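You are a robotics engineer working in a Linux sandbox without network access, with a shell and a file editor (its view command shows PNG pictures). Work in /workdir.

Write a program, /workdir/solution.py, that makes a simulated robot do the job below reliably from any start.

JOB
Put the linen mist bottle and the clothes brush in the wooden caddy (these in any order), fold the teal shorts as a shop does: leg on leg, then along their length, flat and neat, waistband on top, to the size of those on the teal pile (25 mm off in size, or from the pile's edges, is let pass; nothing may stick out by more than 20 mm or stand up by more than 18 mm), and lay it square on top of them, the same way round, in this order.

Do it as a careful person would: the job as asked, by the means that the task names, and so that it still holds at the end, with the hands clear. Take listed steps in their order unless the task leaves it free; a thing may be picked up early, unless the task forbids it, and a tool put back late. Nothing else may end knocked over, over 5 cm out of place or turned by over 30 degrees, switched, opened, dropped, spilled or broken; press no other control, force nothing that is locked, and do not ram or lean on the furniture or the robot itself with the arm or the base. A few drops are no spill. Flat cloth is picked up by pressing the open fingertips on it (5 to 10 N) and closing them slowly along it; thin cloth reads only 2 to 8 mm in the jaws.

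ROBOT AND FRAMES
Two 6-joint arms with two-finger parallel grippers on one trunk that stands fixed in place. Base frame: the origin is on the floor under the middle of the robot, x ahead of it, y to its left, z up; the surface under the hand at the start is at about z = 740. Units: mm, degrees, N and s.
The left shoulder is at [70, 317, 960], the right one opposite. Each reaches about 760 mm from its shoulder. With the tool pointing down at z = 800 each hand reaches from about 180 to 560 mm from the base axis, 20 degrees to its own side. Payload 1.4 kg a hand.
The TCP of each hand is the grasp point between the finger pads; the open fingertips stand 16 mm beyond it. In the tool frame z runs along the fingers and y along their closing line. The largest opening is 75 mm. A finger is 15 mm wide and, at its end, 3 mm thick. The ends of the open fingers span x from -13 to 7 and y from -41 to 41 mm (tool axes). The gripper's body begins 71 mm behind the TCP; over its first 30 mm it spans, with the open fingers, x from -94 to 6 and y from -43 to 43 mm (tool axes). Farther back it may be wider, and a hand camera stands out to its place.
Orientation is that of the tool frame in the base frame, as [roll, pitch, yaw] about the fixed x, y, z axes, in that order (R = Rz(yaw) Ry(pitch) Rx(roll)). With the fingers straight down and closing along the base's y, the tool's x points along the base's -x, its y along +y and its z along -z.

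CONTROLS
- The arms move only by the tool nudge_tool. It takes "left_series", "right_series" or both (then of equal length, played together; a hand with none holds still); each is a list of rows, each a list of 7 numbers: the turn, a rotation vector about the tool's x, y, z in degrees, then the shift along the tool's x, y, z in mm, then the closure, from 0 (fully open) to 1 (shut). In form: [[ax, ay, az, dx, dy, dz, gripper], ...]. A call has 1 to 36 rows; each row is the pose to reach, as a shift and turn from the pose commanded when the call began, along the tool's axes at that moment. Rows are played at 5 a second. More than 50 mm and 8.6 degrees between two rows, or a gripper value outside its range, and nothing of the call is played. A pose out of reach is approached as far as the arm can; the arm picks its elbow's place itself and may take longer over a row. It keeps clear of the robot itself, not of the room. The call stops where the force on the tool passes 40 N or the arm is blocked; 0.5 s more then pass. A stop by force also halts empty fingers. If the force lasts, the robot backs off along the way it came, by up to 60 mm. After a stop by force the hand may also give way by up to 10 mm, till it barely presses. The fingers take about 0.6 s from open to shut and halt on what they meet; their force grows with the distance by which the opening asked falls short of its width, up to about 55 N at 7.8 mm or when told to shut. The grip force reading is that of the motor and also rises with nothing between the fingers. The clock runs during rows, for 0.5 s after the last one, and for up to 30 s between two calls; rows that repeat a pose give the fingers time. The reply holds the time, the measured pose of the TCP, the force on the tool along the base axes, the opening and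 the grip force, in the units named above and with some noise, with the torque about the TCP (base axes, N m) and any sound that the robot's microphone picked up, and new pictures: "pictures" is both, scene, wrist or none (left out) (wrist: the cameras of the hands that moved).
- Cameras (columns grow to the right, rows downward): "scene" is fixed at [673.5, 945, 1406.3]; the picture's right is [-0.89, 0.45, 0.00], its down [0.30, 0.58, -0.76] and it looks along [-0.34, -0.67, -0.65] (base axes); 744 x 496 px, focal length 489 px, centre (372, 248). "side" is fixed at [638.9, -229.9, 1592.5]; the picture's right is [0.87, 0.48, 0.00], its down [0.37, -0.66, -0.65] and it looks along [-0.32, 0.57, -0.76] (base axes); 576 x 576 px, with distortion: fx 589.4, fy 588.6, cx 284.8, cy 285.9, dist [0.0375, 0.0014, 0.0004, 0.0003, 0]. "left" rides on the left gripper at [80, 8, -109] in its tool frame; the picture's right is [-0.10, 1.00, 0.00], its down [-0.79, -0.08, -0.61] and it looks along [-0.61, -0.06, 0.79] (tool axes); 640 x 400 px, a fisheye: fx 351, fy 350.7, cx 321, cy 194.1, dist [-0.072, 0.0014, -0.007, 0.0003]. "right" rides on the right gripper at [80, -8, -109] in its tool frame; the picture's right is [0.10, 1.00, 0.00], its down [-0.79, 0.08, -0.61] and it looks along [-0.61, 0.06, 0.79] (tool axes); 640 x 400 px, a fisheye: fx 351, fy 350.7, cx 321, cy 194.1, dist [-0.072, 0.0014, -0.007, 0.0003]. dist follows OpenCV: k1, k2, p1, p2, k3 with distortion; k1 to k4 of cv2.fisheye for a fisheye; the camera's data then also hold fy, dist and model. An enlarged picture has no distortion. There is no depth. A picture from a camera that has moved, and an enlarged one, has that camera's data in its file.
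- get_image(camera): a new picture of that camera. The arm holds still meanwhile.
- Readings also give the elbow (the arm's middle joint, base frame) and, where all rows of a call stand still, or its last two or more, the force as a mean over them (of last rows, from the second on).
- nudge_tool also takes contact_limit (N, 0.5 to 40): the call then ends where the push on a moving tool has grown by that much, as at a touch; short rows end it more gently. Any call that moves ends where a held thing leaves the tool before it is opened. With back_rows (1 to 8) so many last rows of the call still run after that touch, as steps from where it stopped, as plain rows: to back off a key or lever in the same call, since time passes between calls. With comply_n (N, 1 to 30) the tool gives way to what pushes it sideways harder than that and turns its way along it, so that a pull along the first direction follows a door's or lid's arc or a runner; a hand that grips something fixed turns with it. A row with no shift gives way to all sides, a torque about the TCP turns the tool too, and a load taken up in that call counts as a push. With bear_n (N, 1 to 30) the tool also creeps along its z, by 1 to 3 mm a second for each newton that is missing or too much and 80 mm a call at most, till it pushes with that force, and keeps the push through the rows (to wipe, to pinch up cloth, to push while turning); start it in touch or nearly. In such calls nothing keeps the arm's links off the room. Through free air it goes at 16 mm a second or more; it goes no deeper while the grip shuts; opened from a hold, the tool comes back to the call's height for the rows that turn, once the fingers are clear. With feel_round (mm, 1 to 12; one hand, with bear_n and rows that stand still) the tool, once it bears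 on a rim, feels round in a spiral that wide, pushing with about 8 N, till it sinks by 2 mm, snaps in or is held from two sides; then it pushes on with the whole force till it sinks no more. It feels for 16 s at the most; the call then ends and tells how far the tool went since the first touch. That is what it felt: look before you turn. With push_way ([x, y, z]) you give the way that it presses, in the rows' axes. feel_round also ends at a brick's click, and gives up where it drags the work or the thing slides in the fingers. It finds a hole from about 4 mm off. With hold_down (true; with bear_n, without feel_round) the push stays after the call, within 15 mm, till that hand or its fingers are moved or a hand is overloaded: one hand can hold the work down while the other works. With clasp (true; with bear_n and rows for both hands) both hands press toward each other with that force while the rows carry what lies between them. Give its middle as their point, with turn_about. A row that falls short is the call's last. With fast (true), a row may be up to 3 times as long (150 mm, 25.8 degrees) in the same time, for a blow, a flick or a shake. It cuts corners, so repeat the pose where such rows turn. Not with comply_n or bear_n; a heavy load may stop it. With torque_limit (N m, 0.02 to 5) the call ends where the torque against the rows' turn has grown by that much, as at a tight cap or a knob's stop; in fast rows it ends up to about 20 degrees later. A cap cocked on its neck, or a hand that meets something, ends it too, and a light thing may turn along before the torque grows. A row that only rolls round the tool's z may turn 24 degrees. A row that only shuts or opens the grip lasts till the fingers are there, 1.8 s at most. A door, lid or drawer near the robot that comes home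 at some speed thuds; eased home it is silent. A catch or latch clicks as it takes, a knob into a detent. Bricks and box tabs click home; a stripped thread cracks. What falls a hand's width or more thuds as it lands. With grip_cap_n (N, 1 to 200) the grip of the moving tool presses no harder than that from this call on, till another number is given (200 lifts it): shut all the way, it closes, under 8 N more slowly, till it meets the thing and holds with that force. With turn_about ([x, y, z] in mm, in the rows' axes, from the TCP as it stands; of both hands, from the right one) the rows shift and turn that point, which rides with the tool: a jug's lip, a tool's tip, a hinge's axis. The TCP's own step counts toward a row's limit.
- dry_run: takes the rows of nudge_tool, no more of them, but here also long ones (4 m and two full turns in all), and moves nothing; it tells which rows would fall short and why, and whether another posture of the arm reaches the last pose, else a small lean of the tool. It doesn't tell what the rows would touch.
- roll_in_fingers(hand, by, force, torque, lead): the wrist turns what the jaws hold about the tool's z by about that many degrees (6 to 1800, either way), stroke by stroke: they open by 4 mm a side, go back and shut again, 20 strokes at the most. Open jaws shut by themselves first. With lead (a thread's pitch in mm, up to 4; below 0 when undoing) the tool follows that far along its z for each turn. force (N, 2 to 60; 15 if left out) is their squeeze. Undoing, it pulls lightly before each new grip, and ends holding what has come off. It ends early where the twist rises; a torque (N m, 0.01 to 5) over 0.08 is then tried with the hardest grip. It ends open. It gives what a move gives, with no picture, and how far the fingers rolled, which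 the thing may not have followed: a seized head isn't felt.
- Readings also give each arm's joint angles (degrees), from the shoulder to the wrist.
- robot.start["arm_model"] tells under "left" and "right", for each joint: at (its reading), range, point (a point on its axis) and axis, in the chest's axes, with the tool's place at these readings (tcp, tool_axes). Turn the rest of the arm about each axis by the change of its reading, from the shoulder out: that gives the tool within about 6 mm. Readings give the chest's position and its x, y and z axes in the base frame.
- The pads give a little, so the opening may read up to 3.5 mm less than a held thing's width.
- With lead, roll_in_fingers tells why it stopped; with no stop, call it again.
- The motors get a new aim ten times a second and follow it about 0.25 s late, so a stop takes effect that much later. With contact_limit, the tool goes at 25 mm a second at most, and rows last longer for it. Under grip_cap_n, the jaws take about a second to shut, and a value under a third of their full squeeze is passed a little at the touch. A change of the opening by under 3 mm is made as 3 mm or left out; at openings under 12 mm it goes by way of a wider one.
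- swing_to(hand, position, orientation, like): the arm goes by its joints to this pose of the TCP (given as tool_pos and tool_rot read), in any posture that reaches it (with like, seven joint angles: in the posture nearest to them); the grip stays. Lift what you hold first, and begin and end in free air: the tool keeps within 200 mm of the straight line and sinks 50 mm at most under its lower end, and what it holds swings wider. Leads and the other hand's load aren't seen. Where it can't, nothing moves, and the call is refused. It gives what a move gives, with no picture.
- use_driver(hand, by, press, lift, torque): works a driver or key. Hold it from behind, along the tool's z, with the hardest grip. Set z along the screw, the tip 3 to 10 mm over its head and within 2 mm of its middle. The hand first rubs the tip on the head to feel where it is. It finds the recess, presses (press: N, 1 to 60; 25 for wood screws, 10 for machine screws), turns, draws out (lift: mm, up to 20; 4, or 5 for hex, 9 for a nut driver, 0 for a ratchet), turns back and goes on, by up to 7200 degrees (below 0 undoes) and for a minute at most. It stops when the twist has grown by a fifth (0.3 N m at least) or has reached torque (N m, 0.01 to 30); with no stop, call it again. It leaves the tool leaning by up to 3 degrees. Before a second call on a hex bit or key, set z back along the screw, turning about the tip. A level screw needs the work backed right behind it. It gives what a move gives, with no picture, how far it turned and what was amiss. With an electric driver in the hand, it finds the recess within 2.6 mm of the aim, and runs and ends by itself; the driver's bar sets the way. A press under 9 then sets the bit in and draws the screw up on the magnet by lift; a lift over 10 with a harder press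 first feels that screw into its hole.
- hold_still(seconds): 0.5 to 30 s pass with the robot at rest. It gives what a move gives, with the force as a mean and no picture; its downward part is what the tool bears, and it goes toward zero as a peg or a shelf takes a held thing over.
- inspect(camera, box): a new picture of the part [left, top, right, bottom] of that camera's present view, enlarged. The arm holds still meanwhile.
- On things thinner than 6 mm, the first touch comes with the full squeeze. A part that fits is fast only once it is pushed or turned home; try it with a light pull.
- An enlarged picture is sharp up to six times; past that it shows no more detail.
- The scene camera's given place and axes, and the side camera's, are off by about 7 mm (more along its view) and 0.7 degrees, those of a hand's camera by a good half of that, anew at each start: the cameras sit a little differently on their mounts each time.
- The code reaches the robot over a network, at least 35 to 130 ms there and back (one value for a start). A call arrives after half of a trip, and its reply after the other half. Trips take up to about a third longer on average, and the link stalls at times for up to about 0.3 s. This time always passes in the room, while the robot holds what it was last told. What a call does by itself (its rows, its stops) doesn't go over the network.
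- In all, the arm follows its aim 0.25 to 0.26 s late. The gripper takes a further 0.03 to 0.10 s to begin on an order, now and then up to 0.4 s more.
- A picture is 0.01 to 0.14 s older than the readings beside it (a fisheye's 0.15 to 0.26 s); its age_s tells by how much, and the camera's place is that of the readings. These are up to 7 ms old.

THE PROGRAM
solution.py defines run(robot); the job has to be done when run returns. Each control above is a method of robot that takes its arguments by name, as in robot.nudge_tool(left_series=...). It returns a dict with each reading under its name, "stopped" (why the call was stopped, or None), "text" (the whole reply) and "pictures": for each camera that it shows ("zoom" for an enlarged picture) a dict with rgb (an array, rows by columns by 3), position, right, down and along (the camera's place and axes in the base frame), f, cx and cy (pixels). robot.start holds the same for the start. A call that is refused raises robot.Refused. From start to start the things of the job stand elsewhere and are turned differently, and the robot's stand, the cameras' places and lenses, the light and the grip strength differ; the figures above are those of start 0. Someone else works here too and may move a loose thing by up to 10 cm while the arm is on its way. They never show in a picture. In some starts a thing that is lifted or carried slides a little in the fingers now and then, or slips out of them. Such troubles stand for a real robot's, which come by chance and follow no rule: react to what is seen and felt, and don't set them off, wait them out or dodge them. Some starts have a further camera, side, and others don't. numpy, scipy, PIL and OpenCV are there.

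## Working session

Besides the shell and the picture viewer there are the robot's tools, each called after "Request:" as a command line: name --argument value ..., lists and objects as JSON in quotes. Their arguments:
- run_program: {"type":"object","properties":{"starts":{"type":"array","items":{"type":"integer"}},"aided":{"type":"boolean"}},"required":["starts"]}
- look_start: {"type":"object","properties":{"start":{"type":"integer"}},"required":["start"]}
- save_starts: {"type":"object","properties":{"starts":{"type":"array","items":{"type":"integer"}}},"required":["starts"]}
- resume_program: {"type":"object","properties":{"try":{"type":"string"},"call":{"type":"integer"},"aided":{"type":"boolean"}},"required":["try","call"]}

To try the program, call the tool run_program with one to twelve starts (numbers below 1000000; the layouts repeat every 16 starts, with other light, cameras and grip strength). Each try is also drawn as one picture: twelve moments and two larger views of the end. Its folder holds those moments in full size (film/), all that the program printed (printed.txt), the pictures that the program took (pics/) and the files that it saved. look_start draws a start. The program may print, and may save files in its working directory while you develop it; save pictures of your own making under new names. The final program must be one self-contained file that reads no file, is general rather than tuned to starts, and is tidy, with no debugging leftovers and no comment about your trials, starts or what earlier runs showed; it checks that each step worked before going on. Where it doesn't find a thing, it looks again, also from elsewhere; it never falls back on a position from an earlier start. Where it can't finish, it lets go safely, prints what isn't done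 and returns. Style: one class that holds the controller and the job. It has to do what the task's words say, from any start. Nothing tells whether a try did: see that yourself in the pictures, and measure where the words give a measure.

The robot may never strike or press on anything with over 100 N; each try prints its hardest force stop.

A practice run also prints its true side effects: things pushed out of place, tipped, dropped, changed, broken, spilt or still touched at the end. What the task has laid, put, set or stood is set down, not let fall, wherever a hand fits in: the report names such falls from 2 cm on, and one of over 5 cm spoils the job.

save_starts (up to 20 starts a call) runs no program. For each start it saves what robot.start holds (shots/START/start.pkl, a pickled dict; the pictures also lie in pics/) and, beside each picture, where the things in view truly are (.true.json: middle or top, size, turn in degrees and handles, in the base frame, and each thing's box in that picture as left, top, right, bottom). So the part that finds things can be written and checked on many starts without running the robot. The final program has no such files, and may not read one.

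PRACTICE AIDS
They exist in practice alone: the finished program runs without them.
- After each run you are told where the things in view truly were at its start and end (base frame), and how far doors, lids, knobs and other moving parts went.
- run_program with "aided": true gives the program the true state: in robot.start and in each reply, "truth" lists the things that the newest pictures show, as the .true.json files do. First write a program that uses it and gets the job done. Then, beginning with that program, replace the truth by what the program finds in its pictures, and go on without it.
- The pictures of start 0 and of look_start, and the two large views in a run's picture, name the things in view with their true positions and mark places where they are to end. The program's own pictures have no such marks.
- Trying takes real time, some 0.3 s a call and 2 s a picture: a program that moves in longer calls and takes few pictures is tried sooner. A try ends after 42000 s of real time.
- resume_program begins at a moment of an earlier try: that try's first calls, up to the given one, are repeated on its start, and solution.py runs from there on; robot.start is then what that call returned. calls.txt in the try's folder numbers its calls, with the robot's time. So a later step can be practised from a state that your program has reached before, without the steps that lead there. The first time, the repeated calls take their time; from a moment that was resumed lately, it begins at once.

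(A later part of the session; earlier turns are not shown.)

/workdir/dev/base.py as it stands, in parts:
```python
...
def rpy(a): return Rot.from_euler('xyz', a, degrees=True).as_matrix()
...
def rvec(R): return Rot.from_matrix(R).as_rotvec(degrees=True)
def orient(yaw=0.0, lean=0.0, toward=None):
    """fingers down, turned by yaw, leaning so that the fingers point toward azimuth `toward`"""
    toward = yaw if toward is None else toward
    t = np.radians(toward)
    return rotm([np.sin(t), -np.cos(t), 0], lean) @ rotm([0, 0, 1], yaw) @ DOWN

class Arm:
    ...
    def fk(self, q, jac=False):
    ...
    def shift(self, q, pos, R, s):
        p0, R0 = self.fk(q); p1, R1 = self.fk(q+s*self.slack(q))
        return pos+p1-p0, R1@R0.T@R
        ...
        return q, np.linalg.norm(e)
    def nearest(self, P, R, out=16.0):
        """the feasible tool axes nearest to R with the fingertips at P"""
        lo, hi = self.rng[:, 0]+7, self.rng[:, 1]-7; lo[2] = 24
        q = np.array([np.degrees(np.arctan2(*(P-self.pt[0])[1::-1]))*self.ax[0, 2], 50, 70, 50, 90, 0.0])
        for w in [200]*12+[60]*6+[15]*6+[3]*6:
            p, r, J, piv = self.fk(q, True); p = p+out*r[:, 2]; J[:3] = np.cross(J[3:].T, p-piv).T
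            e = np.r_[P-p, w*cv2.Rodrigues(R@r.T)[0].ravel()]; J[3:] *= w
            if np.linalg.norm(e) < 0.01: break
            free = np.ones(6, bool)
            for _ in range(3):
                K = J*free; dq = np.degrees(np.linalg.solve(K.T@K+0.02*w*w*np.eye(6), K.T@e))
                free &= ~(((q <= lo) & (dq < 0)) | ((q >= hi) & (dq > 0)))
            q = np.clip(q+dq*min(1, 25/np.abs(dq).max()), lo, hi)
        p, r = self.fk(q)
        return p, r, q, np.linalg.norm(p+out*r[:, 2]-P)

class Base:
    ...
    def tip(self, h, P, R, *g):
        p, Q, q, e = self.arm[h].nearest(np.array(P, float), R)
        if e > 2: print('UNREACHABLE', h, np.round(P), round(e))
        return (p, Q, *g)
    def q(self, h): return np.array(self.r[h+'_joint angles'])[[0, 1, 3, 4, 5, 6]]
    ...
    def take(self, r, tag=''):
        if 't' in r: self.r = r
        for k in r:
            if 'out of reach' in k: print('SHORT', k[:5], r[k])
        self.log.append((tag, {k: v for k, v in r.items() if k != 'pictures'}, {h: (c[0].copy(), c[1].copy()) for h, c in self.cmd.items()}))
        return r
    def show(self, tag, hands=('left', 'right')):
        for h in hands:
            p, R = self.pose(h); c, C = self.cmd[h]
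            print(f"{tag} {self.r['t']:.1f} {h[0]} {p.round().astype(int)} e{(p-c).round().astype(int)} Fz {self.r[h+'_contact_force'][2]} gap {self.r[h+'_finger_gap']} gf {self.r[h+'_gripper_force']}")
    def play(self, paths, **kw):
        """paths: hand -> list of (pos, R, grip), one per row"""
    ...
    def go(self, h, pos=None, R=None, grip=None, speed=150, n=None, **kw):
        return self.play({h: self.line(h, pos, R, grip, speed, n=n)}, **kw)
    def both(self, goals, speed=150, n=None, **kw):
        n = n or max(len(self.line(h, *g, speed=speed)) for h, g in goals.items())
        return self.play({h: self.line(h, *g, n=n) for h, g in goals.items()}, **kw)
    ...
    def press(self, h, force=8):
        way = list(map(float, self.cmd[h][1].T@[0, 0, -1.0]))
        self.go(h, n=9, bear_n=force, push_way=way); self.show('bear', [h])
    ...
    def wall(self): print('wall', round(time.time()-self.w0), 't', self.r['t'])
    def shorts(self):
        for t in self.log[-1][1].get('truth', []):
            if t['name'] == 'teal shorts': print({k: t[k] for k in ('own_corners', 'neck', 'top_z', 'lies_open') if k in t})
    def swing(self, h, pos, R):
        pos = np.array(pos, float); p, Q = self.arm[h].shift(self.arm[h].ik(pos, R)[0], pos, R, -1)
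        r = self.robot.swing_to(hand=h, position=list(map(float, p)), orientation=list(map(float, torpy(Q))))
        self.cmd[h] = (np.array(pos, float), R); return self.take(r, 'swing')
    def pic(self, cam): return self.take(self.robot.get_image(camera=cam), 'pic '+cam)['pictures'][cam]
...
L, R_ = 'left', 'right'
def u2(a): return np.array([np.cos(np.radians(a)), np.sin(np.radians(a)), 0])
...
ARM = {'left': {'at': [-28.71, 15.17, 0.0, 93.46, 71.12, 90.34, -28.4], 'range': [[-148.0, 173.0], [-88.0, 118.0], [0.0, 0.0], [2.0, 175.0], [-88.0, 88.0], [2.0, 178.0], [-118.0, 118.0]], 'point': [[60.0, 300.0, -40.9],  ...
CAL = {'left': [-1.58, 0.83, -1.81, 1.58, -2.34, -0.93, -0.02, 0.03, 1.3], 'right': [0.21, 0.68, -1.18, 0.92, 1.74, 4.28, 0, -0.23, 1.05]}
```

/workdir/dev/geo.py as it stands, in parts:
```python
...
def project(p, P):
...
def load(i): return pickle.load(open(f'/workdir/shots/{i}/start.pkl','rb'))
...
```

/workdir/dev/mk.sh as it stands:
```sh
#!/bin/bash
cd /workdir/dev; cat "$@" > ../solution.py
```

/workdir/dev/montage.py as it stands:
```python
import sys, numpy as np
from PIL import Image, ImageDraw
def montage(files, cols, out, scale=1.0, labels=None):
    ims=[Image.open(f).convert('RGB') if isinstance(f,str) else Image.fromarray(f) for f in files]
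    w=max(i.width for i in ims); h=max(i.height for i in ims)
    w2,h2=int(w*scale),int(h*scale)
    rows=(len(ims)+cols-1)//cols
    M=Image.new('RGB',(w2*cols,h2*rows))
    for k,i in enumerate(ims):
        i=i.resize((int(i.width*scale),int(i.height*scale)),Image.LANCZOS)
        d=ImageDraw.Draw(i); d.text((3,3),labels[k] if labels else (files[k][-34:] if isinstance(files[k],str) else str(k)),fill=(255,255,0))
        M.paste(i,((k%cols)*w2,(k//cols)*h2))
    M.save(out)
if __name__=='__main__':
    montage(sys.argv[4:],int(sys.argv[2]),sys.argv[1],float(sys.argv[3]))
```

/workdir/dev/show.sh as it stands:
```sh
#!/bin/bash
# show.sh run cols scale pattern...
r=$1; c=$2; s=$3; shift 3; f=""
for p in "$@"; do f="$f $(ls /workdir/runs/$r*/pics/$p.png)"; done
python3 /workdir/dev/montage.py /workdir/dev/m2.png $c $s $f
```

Request:
resume_program --try "022_start4" --call 72 --aided true

```text
start 4: the program ran to its end; ended at 142 s after 14 calls; force stops 0; side effects: none; picture: runs/026_start4/film.png
truly, at the start (base frame, mm): linen mist bottle middle [400.0, 465.0, 799.0], turned -82.0 degrees; wooden caddy top [556.0, 512.0, 746.0], turned -114.0 degrees; clothes brush middle [377.0, 578.0, 754.0], turned 20.0 degrees; teal shorts middle [458.0, 100.0, 743.0], its own corners (two of the hem, then the upper outer ends) [[220.0, 417.0, 746.0], [220.0, -217.0, 746.0], [700.0, -98.0, 747.0], [699.0, 295.0, 751.0]], the middle of its top edge [700.0, 100.0, 742.0], 100% lying open; wooden caddy middle [556.0, 512.0, 757.0], turned -114.0 degrees
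truly, at the end (base frame, mm): linen mist bottle middle [602.0, 523.0, 805.0], turned -84.0 degrees; wooden caddy top [556.0, 512.0, 746.0], turned -114.0 degrees; clothes brush middle [533.0, 494.0, 760.0], turned -25.0 degrees; teal shorts middle [513.0, -360.0, 783.0], its own corners (two of the hem, then the upper outer ends) [[618.0, -496.0, 787.0], [598.0, -504.0, 773.0], [674.0, -388.0, 787.0], [660.0, -395.0, 776.0]], the middle of its top edge [632.0, -213.0, 774.0], 28% lying open; folded teal shorts middle [560.0, -383.0, 764.0], turned -76.0 degrees; folded teal shorts middle [556.0, -387.0, 748.0], turned -78.0 degrees; wooden caddy middle [556.0, 512.0, 757.0], turned -114.0 degrees
hang 115.3 l [ 538   11 1042] e[-1  0  1] Fz 1.9 gap 3.8 gf 18.9
hang 115.3 r [ 728 -114 1037] e[-3  1  1] Fz -0.3 gap 3.8 gf 11.2
lay 119.7 l [ 400 -276  808] e[3 1 8] Fz 2.8 gap 3.8 gf 18.2
lay 119.7 r [ 608 -388  811] e[10 10  5] Fz 1.0 gap 4.2 gf 11.9
{'own_corners': [[726.0, -243.0, 747.0], [708.0, -268.0, 741.0], [681.0, -148.0, 756.0], [677.0, -171.0, 748.0]], 'neck': [524.0, -67.0, 742.0], 'top_z': 818.0, 'lies_open': 0.28}
wall 135 t 119.7
UNREACHABLE right [ 594. -404.  788.] 2
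{'own_corners': [[712.0, -351.0, 784.0], [699.0, -368.0, 771.0], [700.0, -235.0, 775.0], [689.0, -249.0, 762.0]], 'neck': [574.0, -115.0, 742.0], 'top_z': 820.0, 'lies_open': 0.28}
{'own_corners': [[664.0, -443.0, 787.0], [647.0, -455.0, 774.0], [694.0, -325.0, 786.0], [682.0, -335.0, 775.0]], 'neck': [613.0, -172.0, 749.0], 'top_z': 821.0, 'lies_open': 0.28}
{'own_corners': [[617.0, -496.0, 787.0], [598.0, -504.0, 774.0], [674.0, -388.0, 787.0], [660.0, -395.0, 776.0]], 'neck': [632.0, -213.0, 774.0], 'top_z': 823.0, 'lies_open': 0.28}
over 128.9 l [ 410 -274  810] e[ 3 -4 11] Fz 3.6 gap 3.8 gf 18.7
over 128.9 r [ 428 -504  800] e[15  6 -3] Fz -1.6 gap 4.2 gf 11.7
{'own_corners': [[618.0, -496.0, 787.0], [598.0, -504.0, 773.0], [674.0, -388.0, 787.0], [660.0, -395.0, 776.0]], 'neck': [632.0, -213.0, 774.0], 'top_z': 821.0, 'lies_open': 0.28}
SHORT right row 3 (row 3: joint 4 at its end (1 is at the shoulder); short by 17.0 mm and 1.0 degrees)
SHORT right row 4 (row 4: joint 4 at its end (1 is at the shoulder); short by 24.0 mm and 0.0 degrees)
{'own_corners': [[618.0, -496.0, 787.0], [598.0, -504.0, 773.0], [674.0, -388.0, 787.0], [660.0, -395.0, 776.0]], 'neck': [632.0, -213.0, 774.0], 'top_z': 817.0, 'lies_open': 0.28}
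wall 535 t 141.9
```

View /workdir/runs/026_start4/film.png

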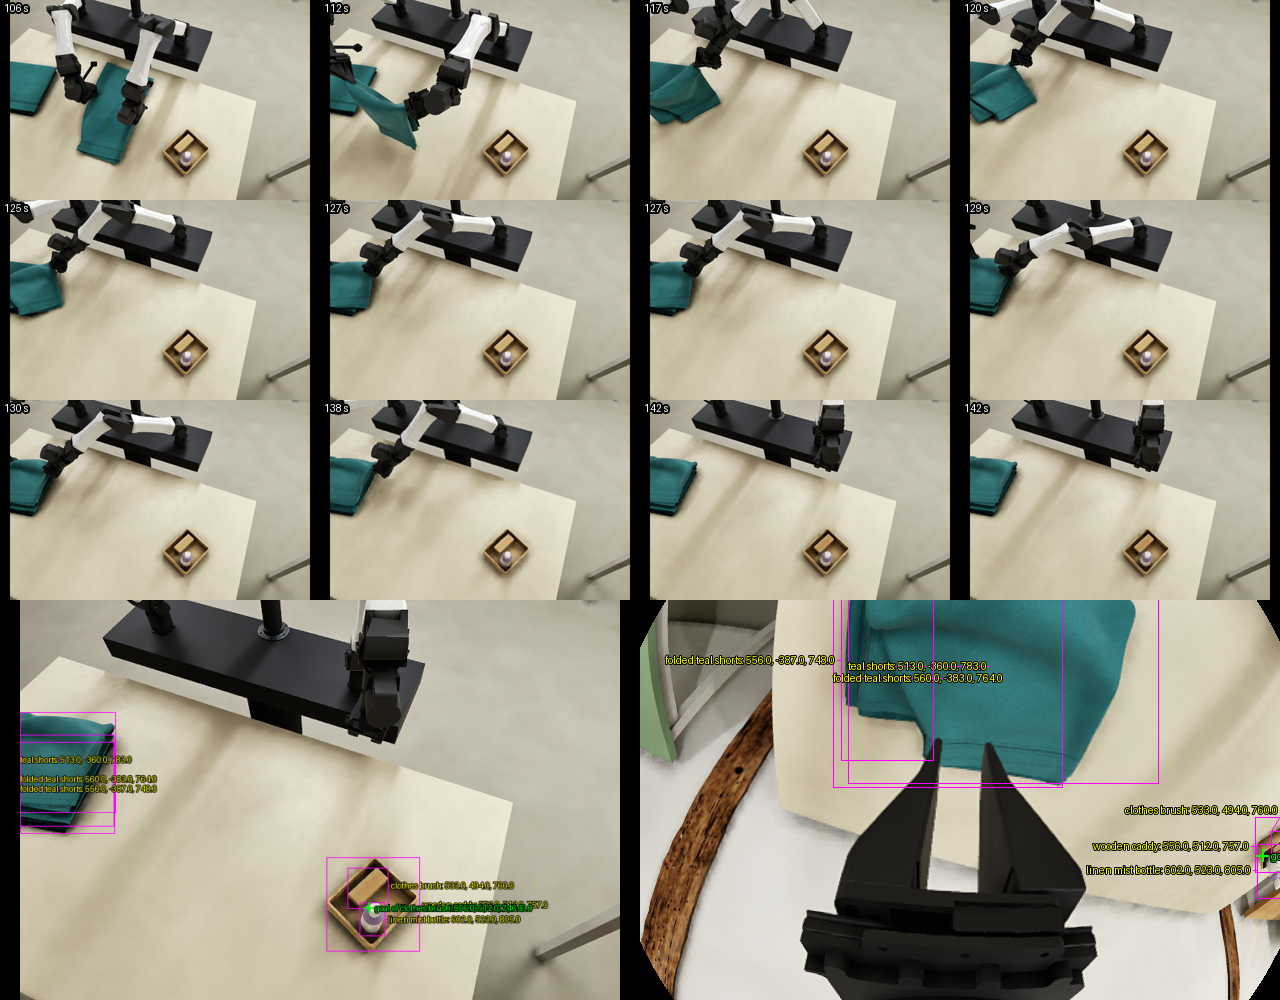

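```bash
cd /workdir/dev; cat ../runs/026*/calls.txt | tail -15; ls ../runs/026*/pics | grep png | tr '\n' ' '; ./show.sh 026 3 0.8 '*right' '*left' '*scene' 
```

```text
72 111.7 s nudge_tool
73 115.3 s nudge_tool
74 117.3 s nudge_tool
75 119.7 s nudge_tool
76 124.8 s nudge_tool
77 127.5 s nudge_tool
78 128.9 s nudge_tool
79 130.5 s nudge_tool
80 136.5 s nudge_tool
81 137.7 s nudge_tool
82 139.2 s nudge_tool
83 140.7 s swing_to
84 141.9 s swing_to
85 142.0 s get_image
86 142.1 s get_image
098_left.png 098_right.png 098_scene.png 100_scene.png 101_left.png 101_right.png 101_scene.png 102_scene.png 103_left.png 103_right.png 103_scene.png 104_left.png 104_right.png 104_scene.png 105_left.png 105_right.png 105_scene.png 112_right.png 113_scene.png 
```

View /workdir/dev/m2.png

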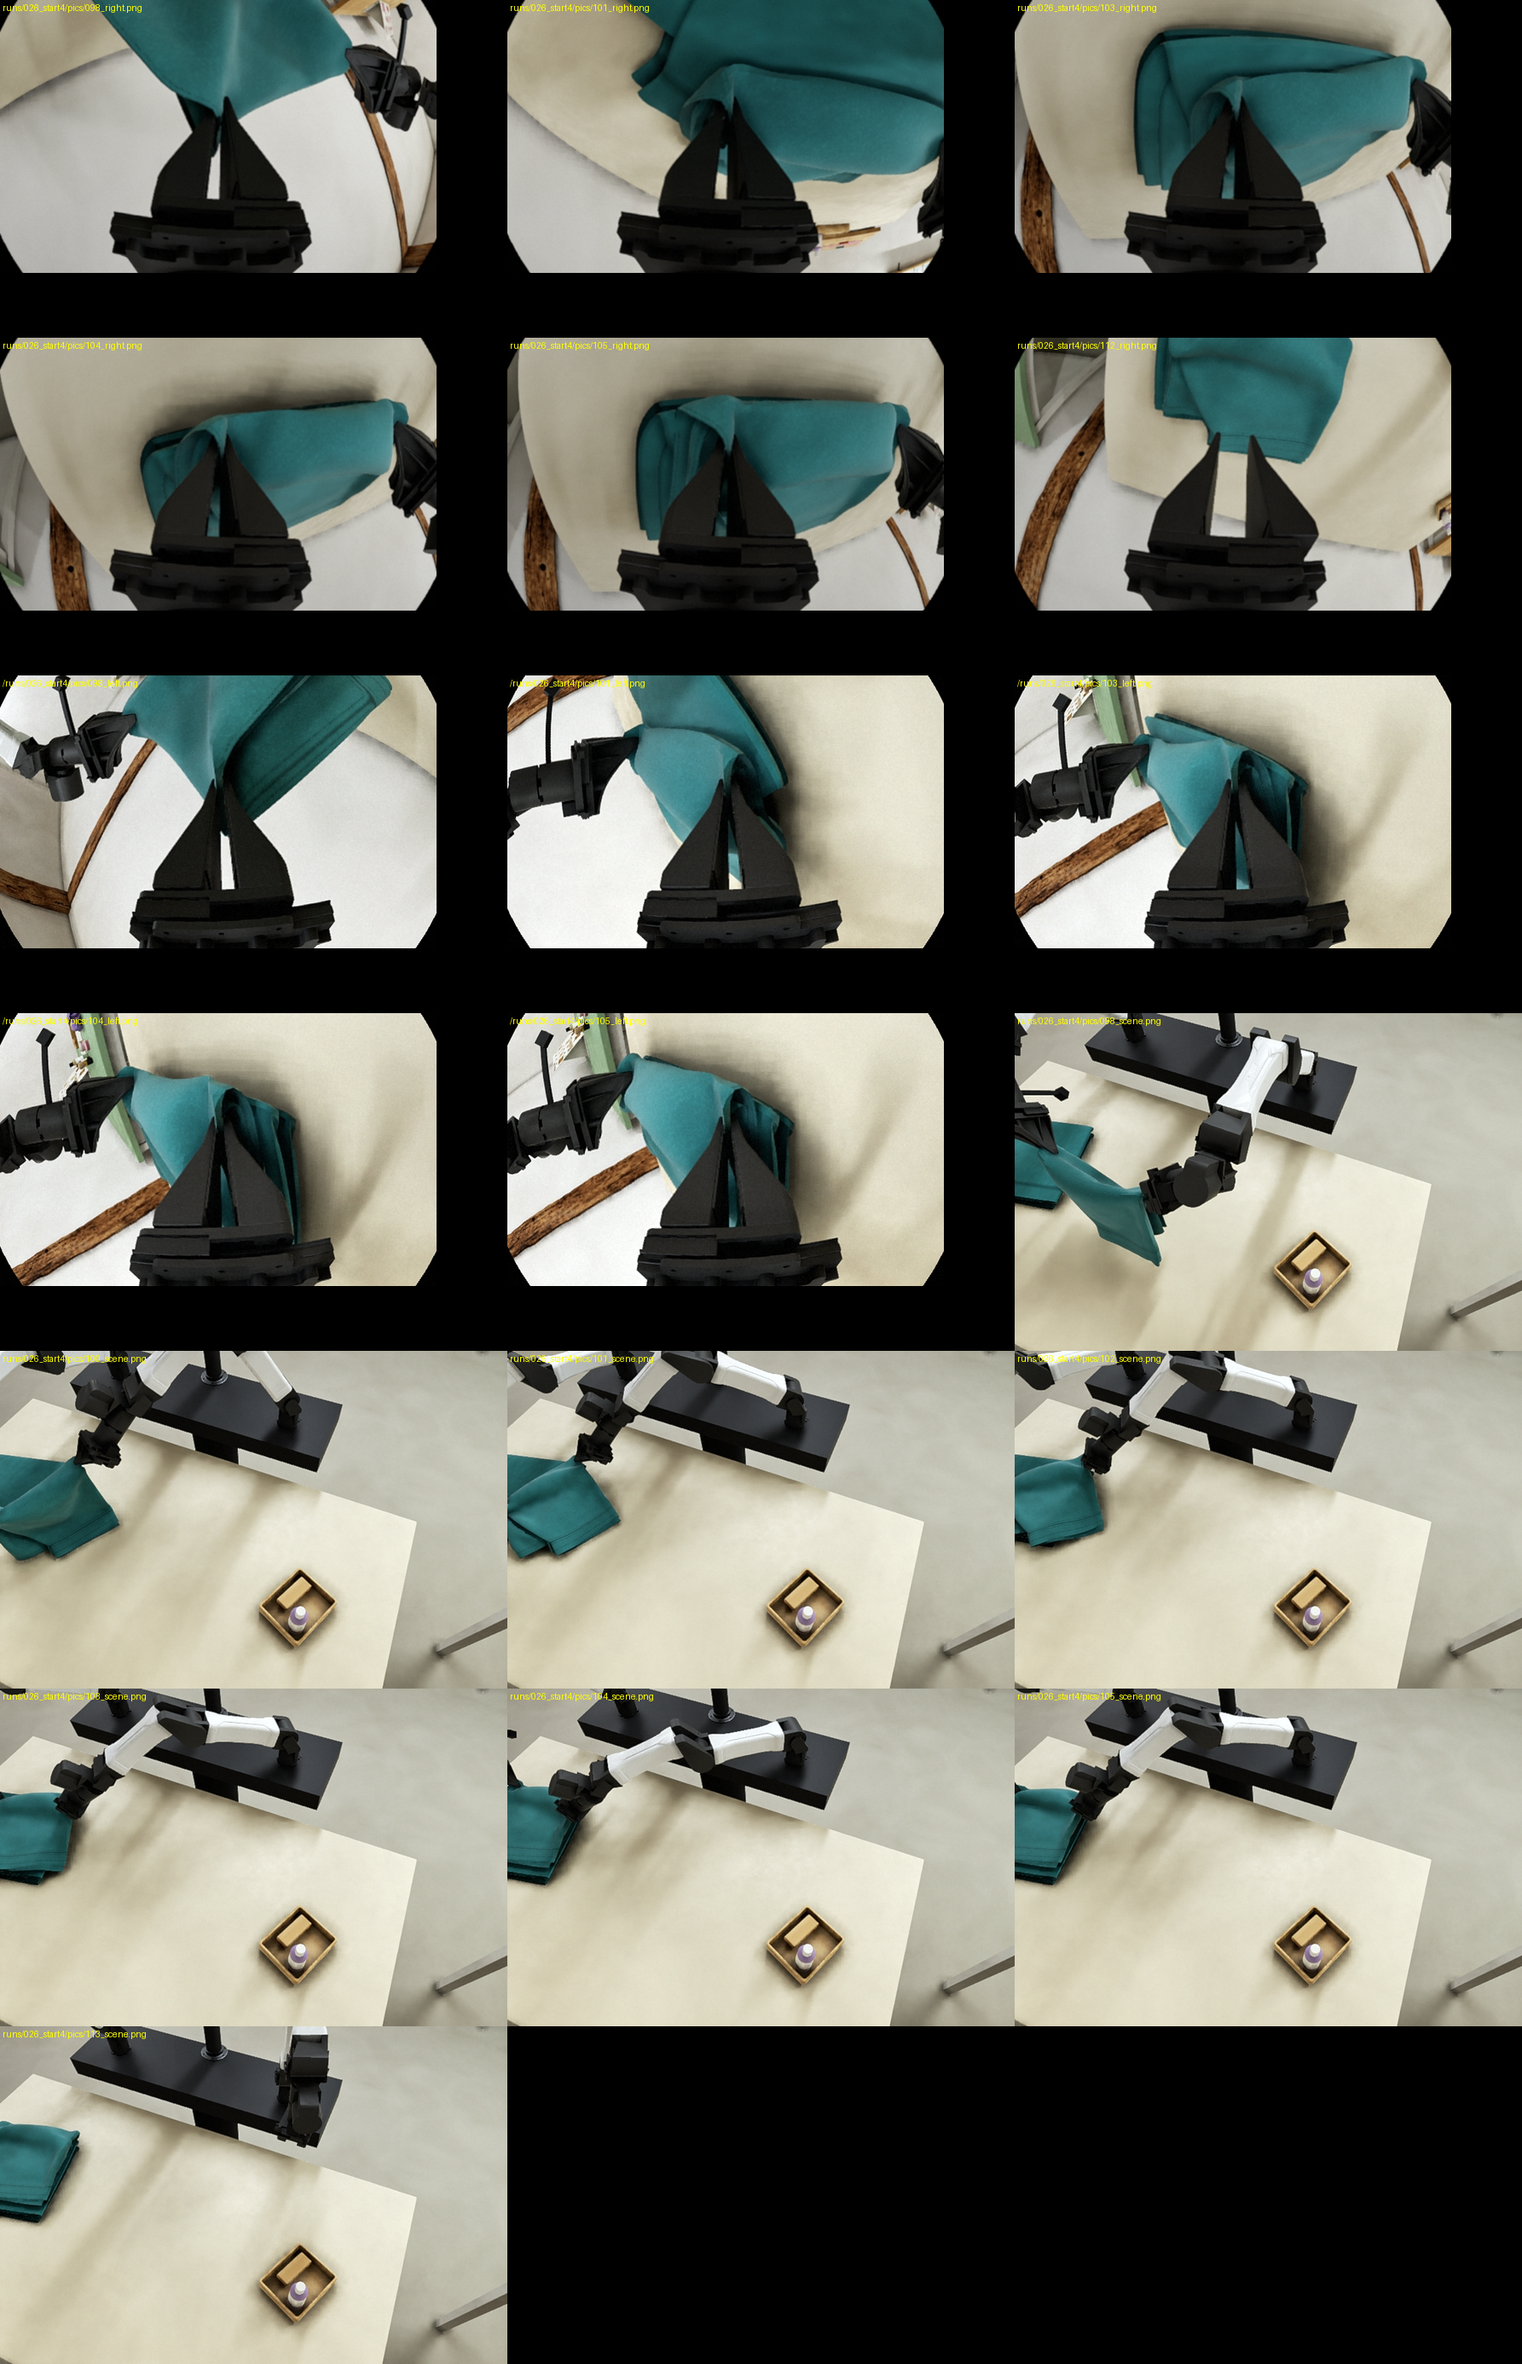

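```bash
cd /workdir/dev
cat > h3.py <<'E'
def run(robot):
    j = Base(robot); Z = np.array([0, 0, 1.]); h = R_; out = []
    C = np.array([387, -262, 0.]); u = u2(14); v = u2(104)
    def look(tag):
        p = j.pic(h); j.shorts(); out.append((tag, j.q(h), j.r[h+'_tool_pos'], j.r[h+'_tool_rot'], p))
    j.swing(h, *j.tip(h, C+10*u-150*v+1010*Z, orient(14, -10))); look('top')
    j.go(h, *j.tip(h, C-50*u-150*v+830*Z, orient(14, 10)), grip=1); look('front')
    for w in (250, 190, 130, 70, 25):
        P = C+22*u-w*v
        j.go(h, *j.tip(h, P+825*Z, orient(14, 0)))
        j.go(h, *j.tip(h, P+795*Z, orient(14, 0)), speed=100); j.press(h, 12)
        j.go(h, *j.tip(h, P+830*Z, orient(14, 0)), pictures='wrist'); j.shorts()
    j.go(h, *j.tip(h, C-50*u-150*v+830*Z, orient(14, 10)), grip=1); look('front')
    j.go(h, *j.tip(h, C+10*u-150*v+1010*Z, orient(14, -10)), grip=0); look('top')
    pickle.dump(out, open('looks.pkl', 'wb')); j.wall()
E
./mk.sh base.py h3.py
```

```text
(no output)
```

Request:
resume_program --try "026_start4" --call 84 --aided true

```text
start 4: the program ran to its end; ended at 178 s after 28 calls; force stops 0; side effects: none; picture: runs/027_start4/film.png
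truly, at the start (base frame, mm): linen mist bottle middle [400.0, 465.0, 799.0], turned -82.0 degrees; wooden caddy top [556.0, 512.0, 746.0], turned -114.0 degrees; clothes brush middle [377.0, 578.0, 754.0], turned 20.0 degrees; teal shorts middle [458.0, 100.0, 743.0], its own corners (two of the hem, then the upper outer ends) [[220.0, 417.0, 746.0], [220.0, -217.0, 746.0], [700.0, -98.0, 747.0], [699.0, 295.0, 751.0]], the middle of its top edge [700.0, 100.0, 742.0], 100% lying open; wooden caddy middle [556.0, 512.0, 757.0], turned -114.0 degrees
truly, at the end (base frame, mm): linen mist bottle middle [602.0, 523.0, 805.0], turned -84.0 degrees; wooden caddy top [556.0, 512.0, 746.0], turned -114.0 degrees; clothes brush middle [533.0, 494.0, 760.0], turned -25.0 degrees; teal shorts middle [511.0, -361.0, 781.0], its own corners (two of the hem, then the upper outer ends) [[618.0, -496.0, 787.0], [598.0, -504.0, 773.0], [675.0, -386.0, 788.0], [660.0, -395.0, 776.0]], the middle of its top edge [632.0, -212.0, 774.0], 29% lying open; folded teal shorts middle [560.0, -383.0, 764.0], turned -76.0 degrees; folded teal shorts middle [556.0, -387.0, 748.0], turned -78.0 degrees; wooden caddy middle [556.0, 512.0, 757.0], turned -114.0 degrees
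{'own_corners': [[618.0, -496.0, 787.0], [598.0, -504.0, 773.0], [674.0, -388.0, 787.0], [660.0, -395.0, 776.0]], 'neck': [632.0, -213.0, 774.0], 'top_z': 817.0, 'lies_open': 0.28}
{'own_corners': [[618.0, -496.0, 787.0], [598.0, -504.0, 773.0], [674.0, -388.0, 787.0], [660.0, -395.0, 776.0]], 'neck': [632.0, -213.0, 774.0], 'top_z': 817.0, 'lies_open': 0.28}
bear 150.0 r [ 465 -500  797] e[-4  0  3] Fz 14.4 gap 0.0 gf 44.7
{'own_corners': [[618.0, -496.0, 787.0], [598.0, -504.0, 773.0], [675.0, -388.0, 786.0], [660.0, -395.0, 776.0]], 'neck': [633.0, -213.0, 774.0], 'top_z': 817.0, 'lies_open': 0.29}
bear 155.6 r [ 452 -443  797] e[-2 -2  3] Fz 14.1 gap 0.0 gf 44.9
{'own_corners': [[618.0, -496.0, 787.0], [598.0, -504.0, 773.0], [675.0, -387.0, 786.0], [660.0, -395.0, 776.0]], 'neck': [632.0, -213.0, 774.0], 'top_z': 815.0, 'lies_open': 0.29}
bear 161.2 r [ 440 -385  796] e[ 0 -3  3] Fz 14.4 gap 0.0 gf 44.5
{'own_corners': [[618.0, -496.0, 787.0], [598.0, -504.0, 773.0], [675.0, -388.0, 786.0], [660.0, -395.0, 776.0]], 'neck': [632.0, -213.0, 774.0], 'top_z': 815.0, 'lies_open': 0.29}
bear 166.9 r [ 424 -326  796] e[-1 -1  3] Fz 14.7 gap 0.0 gf 44.9
{'own_corners': [[618.0, -496.0, 787.0], [598.0, -504.0, 773.0], [675.0, -387.0, 788.0], [660.0, -395.0, 776.0]], 'neck': [632.0, -212.0, 774.0], 'top_z': 812.0, 'lies_open': 0.29}
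bear 172.4 r [ 412 -283  797] e[-3 -2  3] Fz 14.1 gap 0.0 gf 44.4
{'own_corners': [[618.0, -496.0, 787.0], [598.0, -504.0, 773.0], [675.0, -386.0, 788.0], [660.0, -395.0, 776.0]], 'neck': [632.0, -212.0, 774.0], 'top_z': 806.0, 'lies_open': 0.29}
{'own_corners': [[618.0, -496.0, 787.0], [598.0, -504.0, 773.0], [675.0, -386.0, 788.0], [660.0, -395.0, 776.0]], 'neck': [632.0, -212.0, 774.0], 'top_z': 806.0, 'lies_open': 0.29}
{'own_corners': [[618.0, -496.0, 787.0], [598.0, -504.0, 773.0], [675.0, -386.0, 788.0], [660.0, -395.0, 776.0]], 'neck': [632.0, -212.0, 774.0], 'top_z': 806.0, 'lies_open': 0.29}
wall 413 t 177.3
```

```bash
cd /workdir/dev; cat > pv.py <<'E'
# top view of wrist looks in pile coordinates
import sys
from fitcam import *
from montage import montage
def truecam(h,q,pos,rot,p,cal=None):
    a=Arm(ARM[h]); a.cal=np.array(cal if cal is not None else CAL[h]); R=rpy(rot); pos=np.array(pos,float)
    p1,R1=a.shift(q,pos,R,1); Q=R1@R.T; c=dict(p)
    for k in('right','down','along'): c[k]=Q@np.array(p[k])
    c['position']=p1+Q@(np.array(p['position'])-pos); return c
def piletop(c,C,yaw,z,s=.6):
    U,V=np.meshgrid(np.arange(330,-60,-s),np.arange(50,-370,-s),indexing='ij')
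    P=np.array([C[0],C[1],z])+U[...,None]*u2(yaw)+V[...,None]*u2(yaw+90)
    uv=project(c,P).astype('f4'); im=cv2.remap(np.ascontiguousarray(c['rgb']),uv[...,0]-.5,uv[...,1]-.5,cv2.INTER_CUBIC)
    im=np.clip(im*1.3,0,255).astype('u1')
    cv2.rectangle(im,(int(50/s),int(52/s)),(int(367/s),int(330/s)),(255,0,0),1); return im
if __name__=='__main__':
    out=pickle.load(open(sys.argv[1],'rb')); ims=[]
    for tag,q,pos,rot,p in out:
        ims.append(piletop(truecam('right',q,pos,rot,p),(387,-262),14,785) if tag=='top' else p['rgb'][::-1,::-1].copy())
    montage(ims,2,'/workdir/dev/m1.png',1,['']*len(ims))
E
python3 pv.py ../runs/027_start4/looks.pkl; python3 -c "
import json,glob
for f in sorted(glob.glob('/workdir/runs/027_start4/pics/*.true.json'))[-1:]: print(open(f).read())"; ls ../runs/027_start4 ../runs/027_start4/pics | head -30
```

```text
../runs/027_start4:
calls.txt
film
film.png
looks.pkl
pics
printed.txt
solution.py

../runs/027_start4/pics:
116_right.json
116_right.png
119_right.json
119_right.png
123_right.json
123_right.png
128_right.json
128_right.png
132_right.json
132_right.png
137_right.json
137_right.png
142_right.json
142_right.png
144_right.json
144_right.png
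146_right.json
146_right.png
```

View /workdir/dev/m1.png

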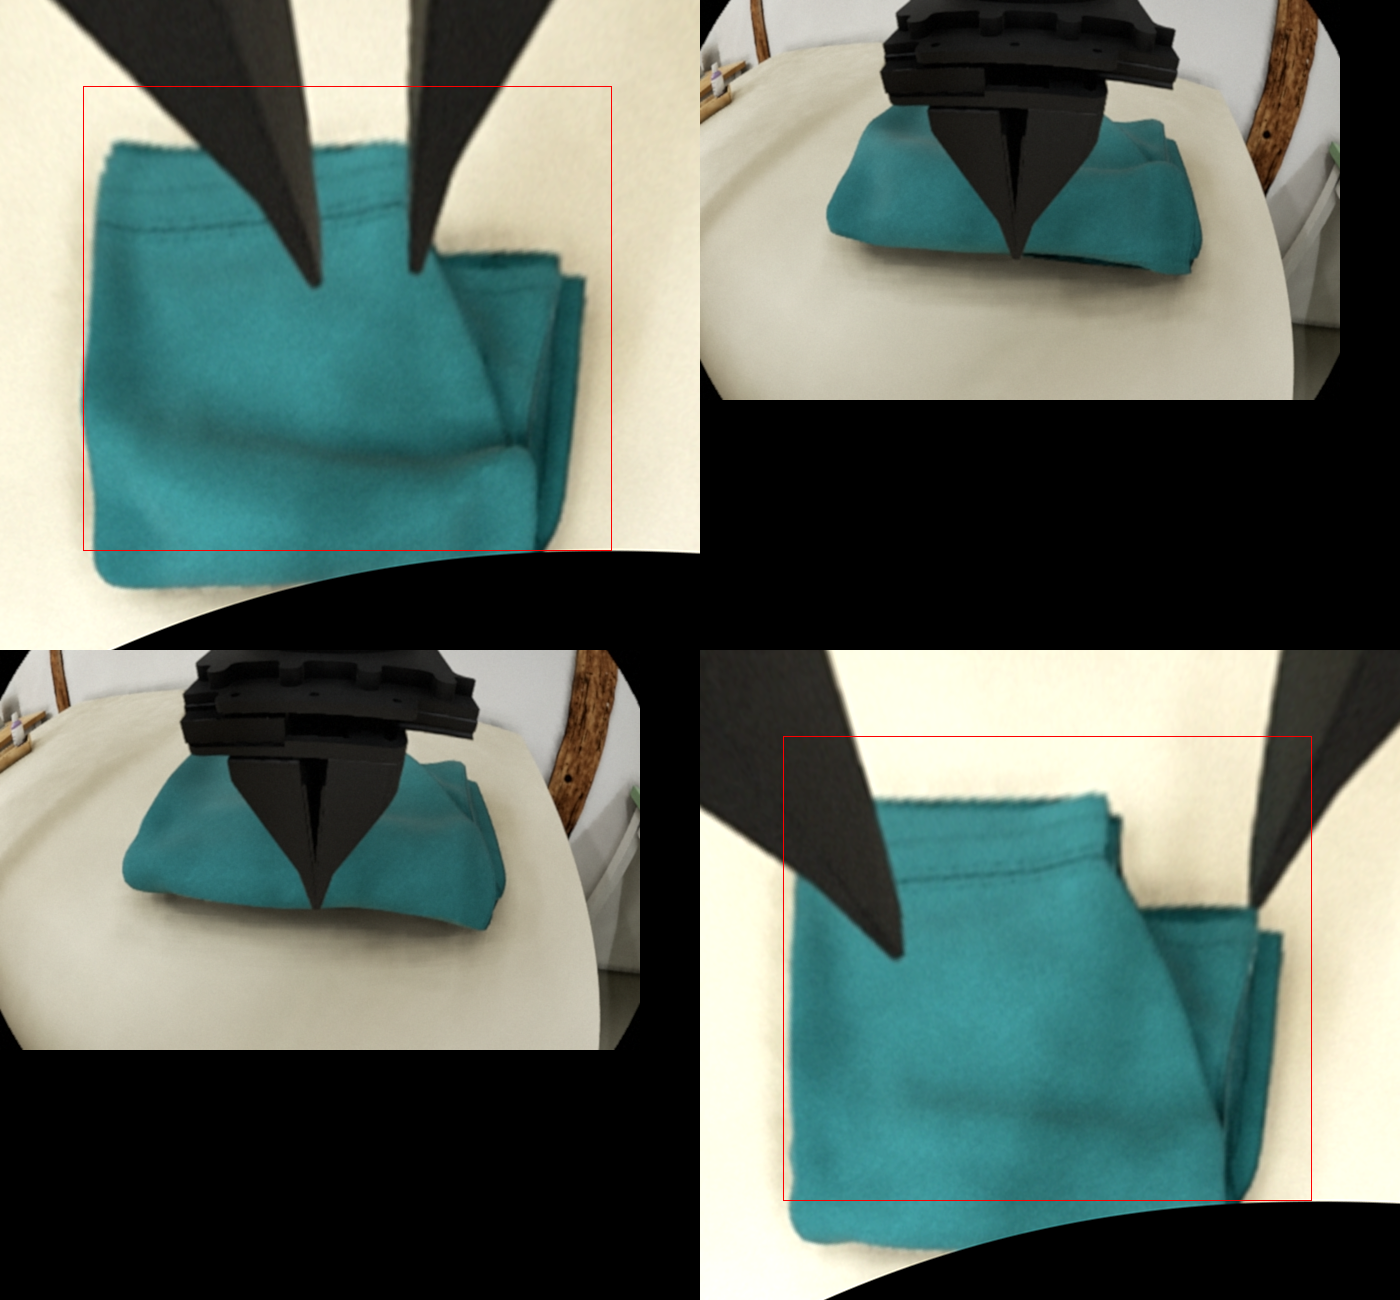

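```bash
cd /workdir/dev
python3 - <<'E'
s=open('base.py').read()
a=s.index("        for w in [200]*12"); b=s.index("        p, r = self.fk(q)\n        return p, r, q")
s=s[:a]+'''        aim = np.array(P, float); w = 120
        for k in range(60):
            p, r, J, piv = self.fk(q, True); p = p+out*r[:, 2]; J[:3] = np.cross(J[3:].T, p-piv).T
            if k >= 12: aim += 0.7*(P-p)
            e = np.r_[aim-p, w*cv2.Rodrigues(R@r.T)[0].ravel()]; J[3:] *= w
            free = np.ones(6, bool)
            for _ in range(3):
                K = J*free; dq = np.degrees(np.linalg.solve(K.T@K+(0.05 if k < 12 else 0.3)*w*w*np.eye(6), K.T@e))
                free &= ~(((q <= lo) & (dq < 0)) | ((q >= hi) & (dq > 0)))
            if np.abs(dq).max() < 0.02 and np.linalg.norm(P-p) < 0.2: break
            q = np.clip(q+dq*min(1, 25/np.abs(dq).max()), lo, hi)
'''+s[b:]
open('base.py','w').write(s)
E
cat > t1.py <<'E'
from base import *
A={h:Arm(ARM[h]) for h in ARM}
t=time.time()
for h,P,R in [(L,[405,-283,790],orient(65,50,-25)),(L,[485,-267,790],orient(-10,50,-100)),(R_,[746,-78,1030],orient(65,25,155)),(R_,[606,-377,790],orient(65,25,155)),(R_,[616,-398,790],orient(59,0)),(R_,[700,-330,790],orient(35,0)),(R_,[273,-517,790],orient(-5,0)),(R_,[293,-417,790],orient(-11,0)),(L,[722,-52,1030],orient(34,50,-56)),(L,[300,-10,760],orient(59,40,-31))]:
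    p,r,q,e=A[h].nearest(np.array(P,float),R)
    print(h,P,'err',round(e,1),'dev',rvec(r@R.T).round(),'q',q.round(),'z',r[:,2].round(2))
print(time.time()-t)
E
python3 t1.py
cat > h4.py <<'E'
def run(robot):
    j = Base(robot); Z = np.array([0, 0, 1.]); sep = 223; out = []
    def at(P, th, z, lean=45):
        P = np.r_[P[:2], z]; v = u2(th+90)
        return {L: j.tip(L, P, orient(th, lean, th-90)), R_: j.tip(R_, P-sep*v, orient(th, 10, th+90))}
    def path(a, b, n, **kw):
        G = [at(x[:2], x[2], x[3]) for x in np.linspace(a, b, n+1)[1:]]
        j.play({h: [(*g[h], 1) for g in G] for h in (L, R_)}, **kw); j.shorts()
    C = np.array([387, -262, 0.]); u = u2(14); v = u2(104); P = C+38*u-25*v; psi = 59
    K = [[300, 161, 0, 757], [320, 0, psi, 765], [345, -60, psi, 795], [*P[:2], psi, 792], [*P[:2], 2, 788], [*P[:2], 14, 785]]
    path(K[0], K[1], 14, pictures='scene'); path(K[1], K[2], 3); path(K[2], K[3], 12, pictures='scene'); j.show('on')
    path(K[3], K[4], 16, pictures='both'); j.show('over'); path(K[4], K[5], 4)
    j.both({h: (*j.cmd[h], 0.75) for h in (L, R_)}, n=2)
    T = {h: j.cmd[h][0]+16*j.cmd[h][1][:, 2] for h in j.cmd}
    j.both({L: j.tip(L, T[L]+55*v+15*Z, j.cmd[L][1]), R_: j.tip(R_, T[R_]-40*v+25*Z, j.cmd[R_][1])}, speed=100)
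    j.both({L: (j.cmd[L][0]+60*v+80*Z,), R_: j.tip(R_, T[R_]-40*v+90*Z, orient(14))})
    j.swing(L, [250, 400, 950], orient(0)); h = R_
    def look(tag):
        p = j.pic(h); j.shorts(); out.append((tag, j.q(h), j.r[h+'_tool_pos'], j.r[h+'_tool_rot'], p))
    j.go(h, *j.tip(h, C+0*u-150*v+1030*Z, orient(14, 0)), grip=0, speed=230); look('top')
    j.go(h, *j.tip(h, C-50*u-150*v+830*Z, orient(14, 10)), grip=1, speed=230); look('front')
    pickle.dump(out, open('looks.pkl', 'wb')); j.wall()
E
./mk.sh base.py h4.py
```

```text
left [405, -283, 790] err 0.2 dev [ 1. -3. -5.] q [ 63.  65.  67.   3. 117. 111.] z [ 0.7  -0.36 -0.62]
left [485, -267, 790] err 0.1 dev [-11. -10.  16.] q [43. 89. 24. 12. 60. 60.] z [ 0.19 -0.85 -0.49]
right [746, -78, 1030] err 0.1 dev [ 33. -76. -17.] q [ 15.  63.  24.  24.  71. -33.] z [ 0.77  0.54 -0.34]
right [606, -377, 790] err 0.1 dev [ -4. -32.   1.] q [ -6.  75.  24.  73.  83. -74.] z [ 0.15  0.11 -0.98]
right [616, -398, 790] err 0.1 dev [ -2. -12.   2.] q [ -6.  76.  24.  69.  90. -67.] z [ 0.21 -0.02 -0.98]
right [700, -330, 790] err 0.1 dev [ -1. -33.   3.] q [ -0.  78.  24.  45.  89. -39.] z [ 0.54  0.01 -0.84]
right [273, -517, 790] err 0.0 dev [ 0.  0. -0.] q [-41.  26. 114.  40.  90. -36.] z [-0.  0. -1.]
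right [293, -417, 790] err 0.0 dev [ 0.  0. -0.] q [-24.  20. 124.  36.  90. -13.] z [-0.  0. -1.]
left [722, -52, 1030] err 0.1 dev [-15. -21.  17.] q [21. 69. 24. 12. 76. 81.] z [ 0.78 -0.57 -0.25]
left [300, -10, 760] err 0.0 dev [-0.  0. -0.] q [ 53.  27. 148. -32. 104. 107.] z [ 0.55 -0.33 -0.77]
0.04555535316467285
```

Request:
resume_program --try "023_start4" --call 74 --aided true

```text
start 4: the program ran to its end; ended at 135 s after 13 calls; force stops 0; side effects: none; picture: runs/028_start4/film.png
truly, at the start (base frame, mm): linen mist bottle middle [400.0, 465.0, 799.0], turned -82.0 degrees; wooden caddy top [556.0, 512.0, 746.0], turned -114.0 degrees; clothes brush middle [377.0, 578.0, 754.0], turned 20.0 degrees; teal shorts middle [458.0, 100.0, 743.0], its own corners (two of the hem, then the upper outer ends) [[220.0, 417.0, 746.0], [220.0, -217.0, 746.0], [700.0, -98.0, 747.0], [699.0, 295.0, 751.0]], the middle of its top edge [700.0, 100.0, 742.0], 100% lying open; wooden caddy middle [556.0, 512.0, 757.0], turned -114.0 degrees
truly, at the end (base frame, mm): linen mist bottle middle [602.0, 523.0, 805.0], turned -84.0 degrees; wooden caddy top [556.0, 512.0, 746.0], turned -114.0 degrees; clothes brush middle [533.0, 494.0, 760.0], turned -25.0 degrees; teal shorts middle [526.0, -177.0, 756.0], its own corners (two of the hem, then the upper outer ends) [[669.0, -246.0, 748.0], [614.0, -257.0, 741.0], [694.0, -116.0, 757.0], [685.0, -124.0, 744.0]], the middle of its top edge [572.0, 20.0, 744.0], 29% lying open; folded teal shorts middle [591.0, -441.0, 764.0], turned -74.0 degrees; folded teal shorts middle [576.0, -429.0, 748.0], turned -77.0 degrees; wooden caddy middle [556.0, 512.0, 757.0], turned -114.0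 degrees
SHORT left  row 9 (row 9: the arm would meet the robot's body; short by 15.0 mm and 5.0 degrees)
{'own_corners': [[567.0, -83.0, 752.0], [526.0, -111.0, 741.0], [607.0, 58.0, 755.0], [596.0, 49.0, 744.0]], 'neck': [523.0, 217.0, 742.0], 'top_z': 787.0, 'lies_open': 0.33}
SHORT left  row 1 (row 1: the arm would meet the robot's body; short by 41.0 mm and 0.0 degrees)
{'own_corners': [[583.0, -76.0, 752.0], [543.0, -107.0, 741.0], [614.0, 68.0, 755.0], [604.0, 58.0, 743.0]], 'neck': [520.0, 221.0, 742.0], 'top_z': 790.0, 'lies_open': 0.32}
SHORT left  row 1 (row 1: the arm would meet the robot's body; short by 46.0 mm and 0.0 degrees)
{'own_corners': [[593.0, -77.0, 752.0], [553.0, -109.0, 741.0], [621.0, 72.0, 755.0], [611.0, 61.0, 743.0]], 'neck': [516.0, 219.0, 743.0], 'top_z': 798.0, 'lies_open': 0.32}
on 122.5 l [318  96 787] e[0 0 0] Fz -2.8 gap 4.2 gf 19.1
on 122.5 r [ 444 -139  791] e[0 0 0] Fz 1.3 gap 4.2 gf 13.2
SHORT left  row 1 (row 1: the arm would meet the robot's body; short by 43.0 mm and 0.0 degrees)
{'own_corners': [[588.0, -99.0, 752.0], [547.0, -129.0, 741.0], [624.0, 46.0, 755.0], [614.0, 36.0, 743.0]], 'neck': [528.0, 200.0, 743.0], 'top_z': 798.0, 'lies_open': 0.32}
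over 123.4 l [322  92 792] e[0 0 0] Fz -4.1 gap 4.2 gf 19.0
over 123.4 r [ 435 -158  787] e[0 0 0] Fz -1.1 gap 4.6 gf 14.7
SHORT right row 5 (row 5: joint 4 at its end (1 is at the shoulder); short by 34.0 mm and 0.0 degrees)
{'own_corners': [[668.0, -242.0, 750.0], [615.0, -257.0, 741.0], [697.0, -93.0, 755.0], [687.0, -104.0, 743.0]], 'neck': [587.0, 51.0, 743.0], 'top_z': 799.0, 'lies_open': 0.3}
SHORT right row 1 (row 1: joint 4 at its end (1 is at the shoulder); short by 14.0 mm and 0.0 degrees)
{'own_corners': [[669.0, -246.0, 748.0], [614.0, -257.0, 741.0], [694.0, -116.0, 757.0], [685.0, -124.0, 744.0]], 'neck': [572.0, 20.0, 744.0], 'top_z': 816.0, 'lies_open': 0.29}
{'own_corners': [[669.0, -246.0, 748.0], [614.0, -257.0, 741.0], [694.0, -116.0, 757.0], [685.0, -124.0, 744.0]], 'neck': [572.0, 20.0, 744.0], 'top_z': 816.0, 'lies_open': 0.29}
wall 248 t 135.0
```

```bash
cd /workdir/dev
python3 - <<'E'
s=open('base.py').read()
s=s.replace("def nearest(self, P, R, out=16.0):","def nearest(self, P, R, out=16.0, elbow=36):").replace("lo[2] = 24\n","lo[2] = elbow\n")
s=s.replace("""        p, Q, q, e = self.arm[h].nearest(np.array(P, float), R)
""","""        p, Q, q, e = self.arm[h].nearest(np.array(P, float), R)
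        if e > 2 or Q[2, 2] > -0.45: p, Q, q, e = self.arm[h].nearest(np.array(P, float), R, elbow=22)
""")
s=s.replace("if 'out of reach' in k: print('SHORT', k[:5], r[k])","if 'out of reach' in k:\n                print('SHORT', k[:5], r[k])\n                if 'body' in r[k] or 'other' in r[k]: raise RuntimeError('short')")
open('base.py','w').write(s)
s=open('h4.py').read()
s=s.replace("lean=45","lean=10").replace("[320, 0, psi, 765], [345, -60, psi, 795]","[335, 10, psi, 765], [350, -50, psi, 795]")
s=s.replace("j.both({L: (j.cmd[L][0]+60*v+80*Z,), R_: j.tip(R_, T[R_]-40*v+90*Z, orient(14))})","j.both({L: j.tip(L, T[L]+110*v+90*Z, j.cmd[L][1]), R_: j.tip(R_, T[R_]-40*v+90*Z, orient(14))})")
s=s.replace("j.go(h, *j.tip(h, C+0*u-150*v+1030*Z, orient(14, 0)), grip=0, speed=230)","j.swing(h, *j.tip(h, C+0*u-150*v+1030*Z, orient(14, 0)))")
s=s.replace("j.go(h, *j.tip(h, C-50*u-150*v+830*Z, orient(14, 10)), grip=1, speed=230)","j.swing(h, *j.tip(h, C-50*u-150*v+830*Z, orient(14, 10)))")
open('h4.py','w').write(s)
E
./mk.sh base.py h4.py
```

```text
(no output)
```

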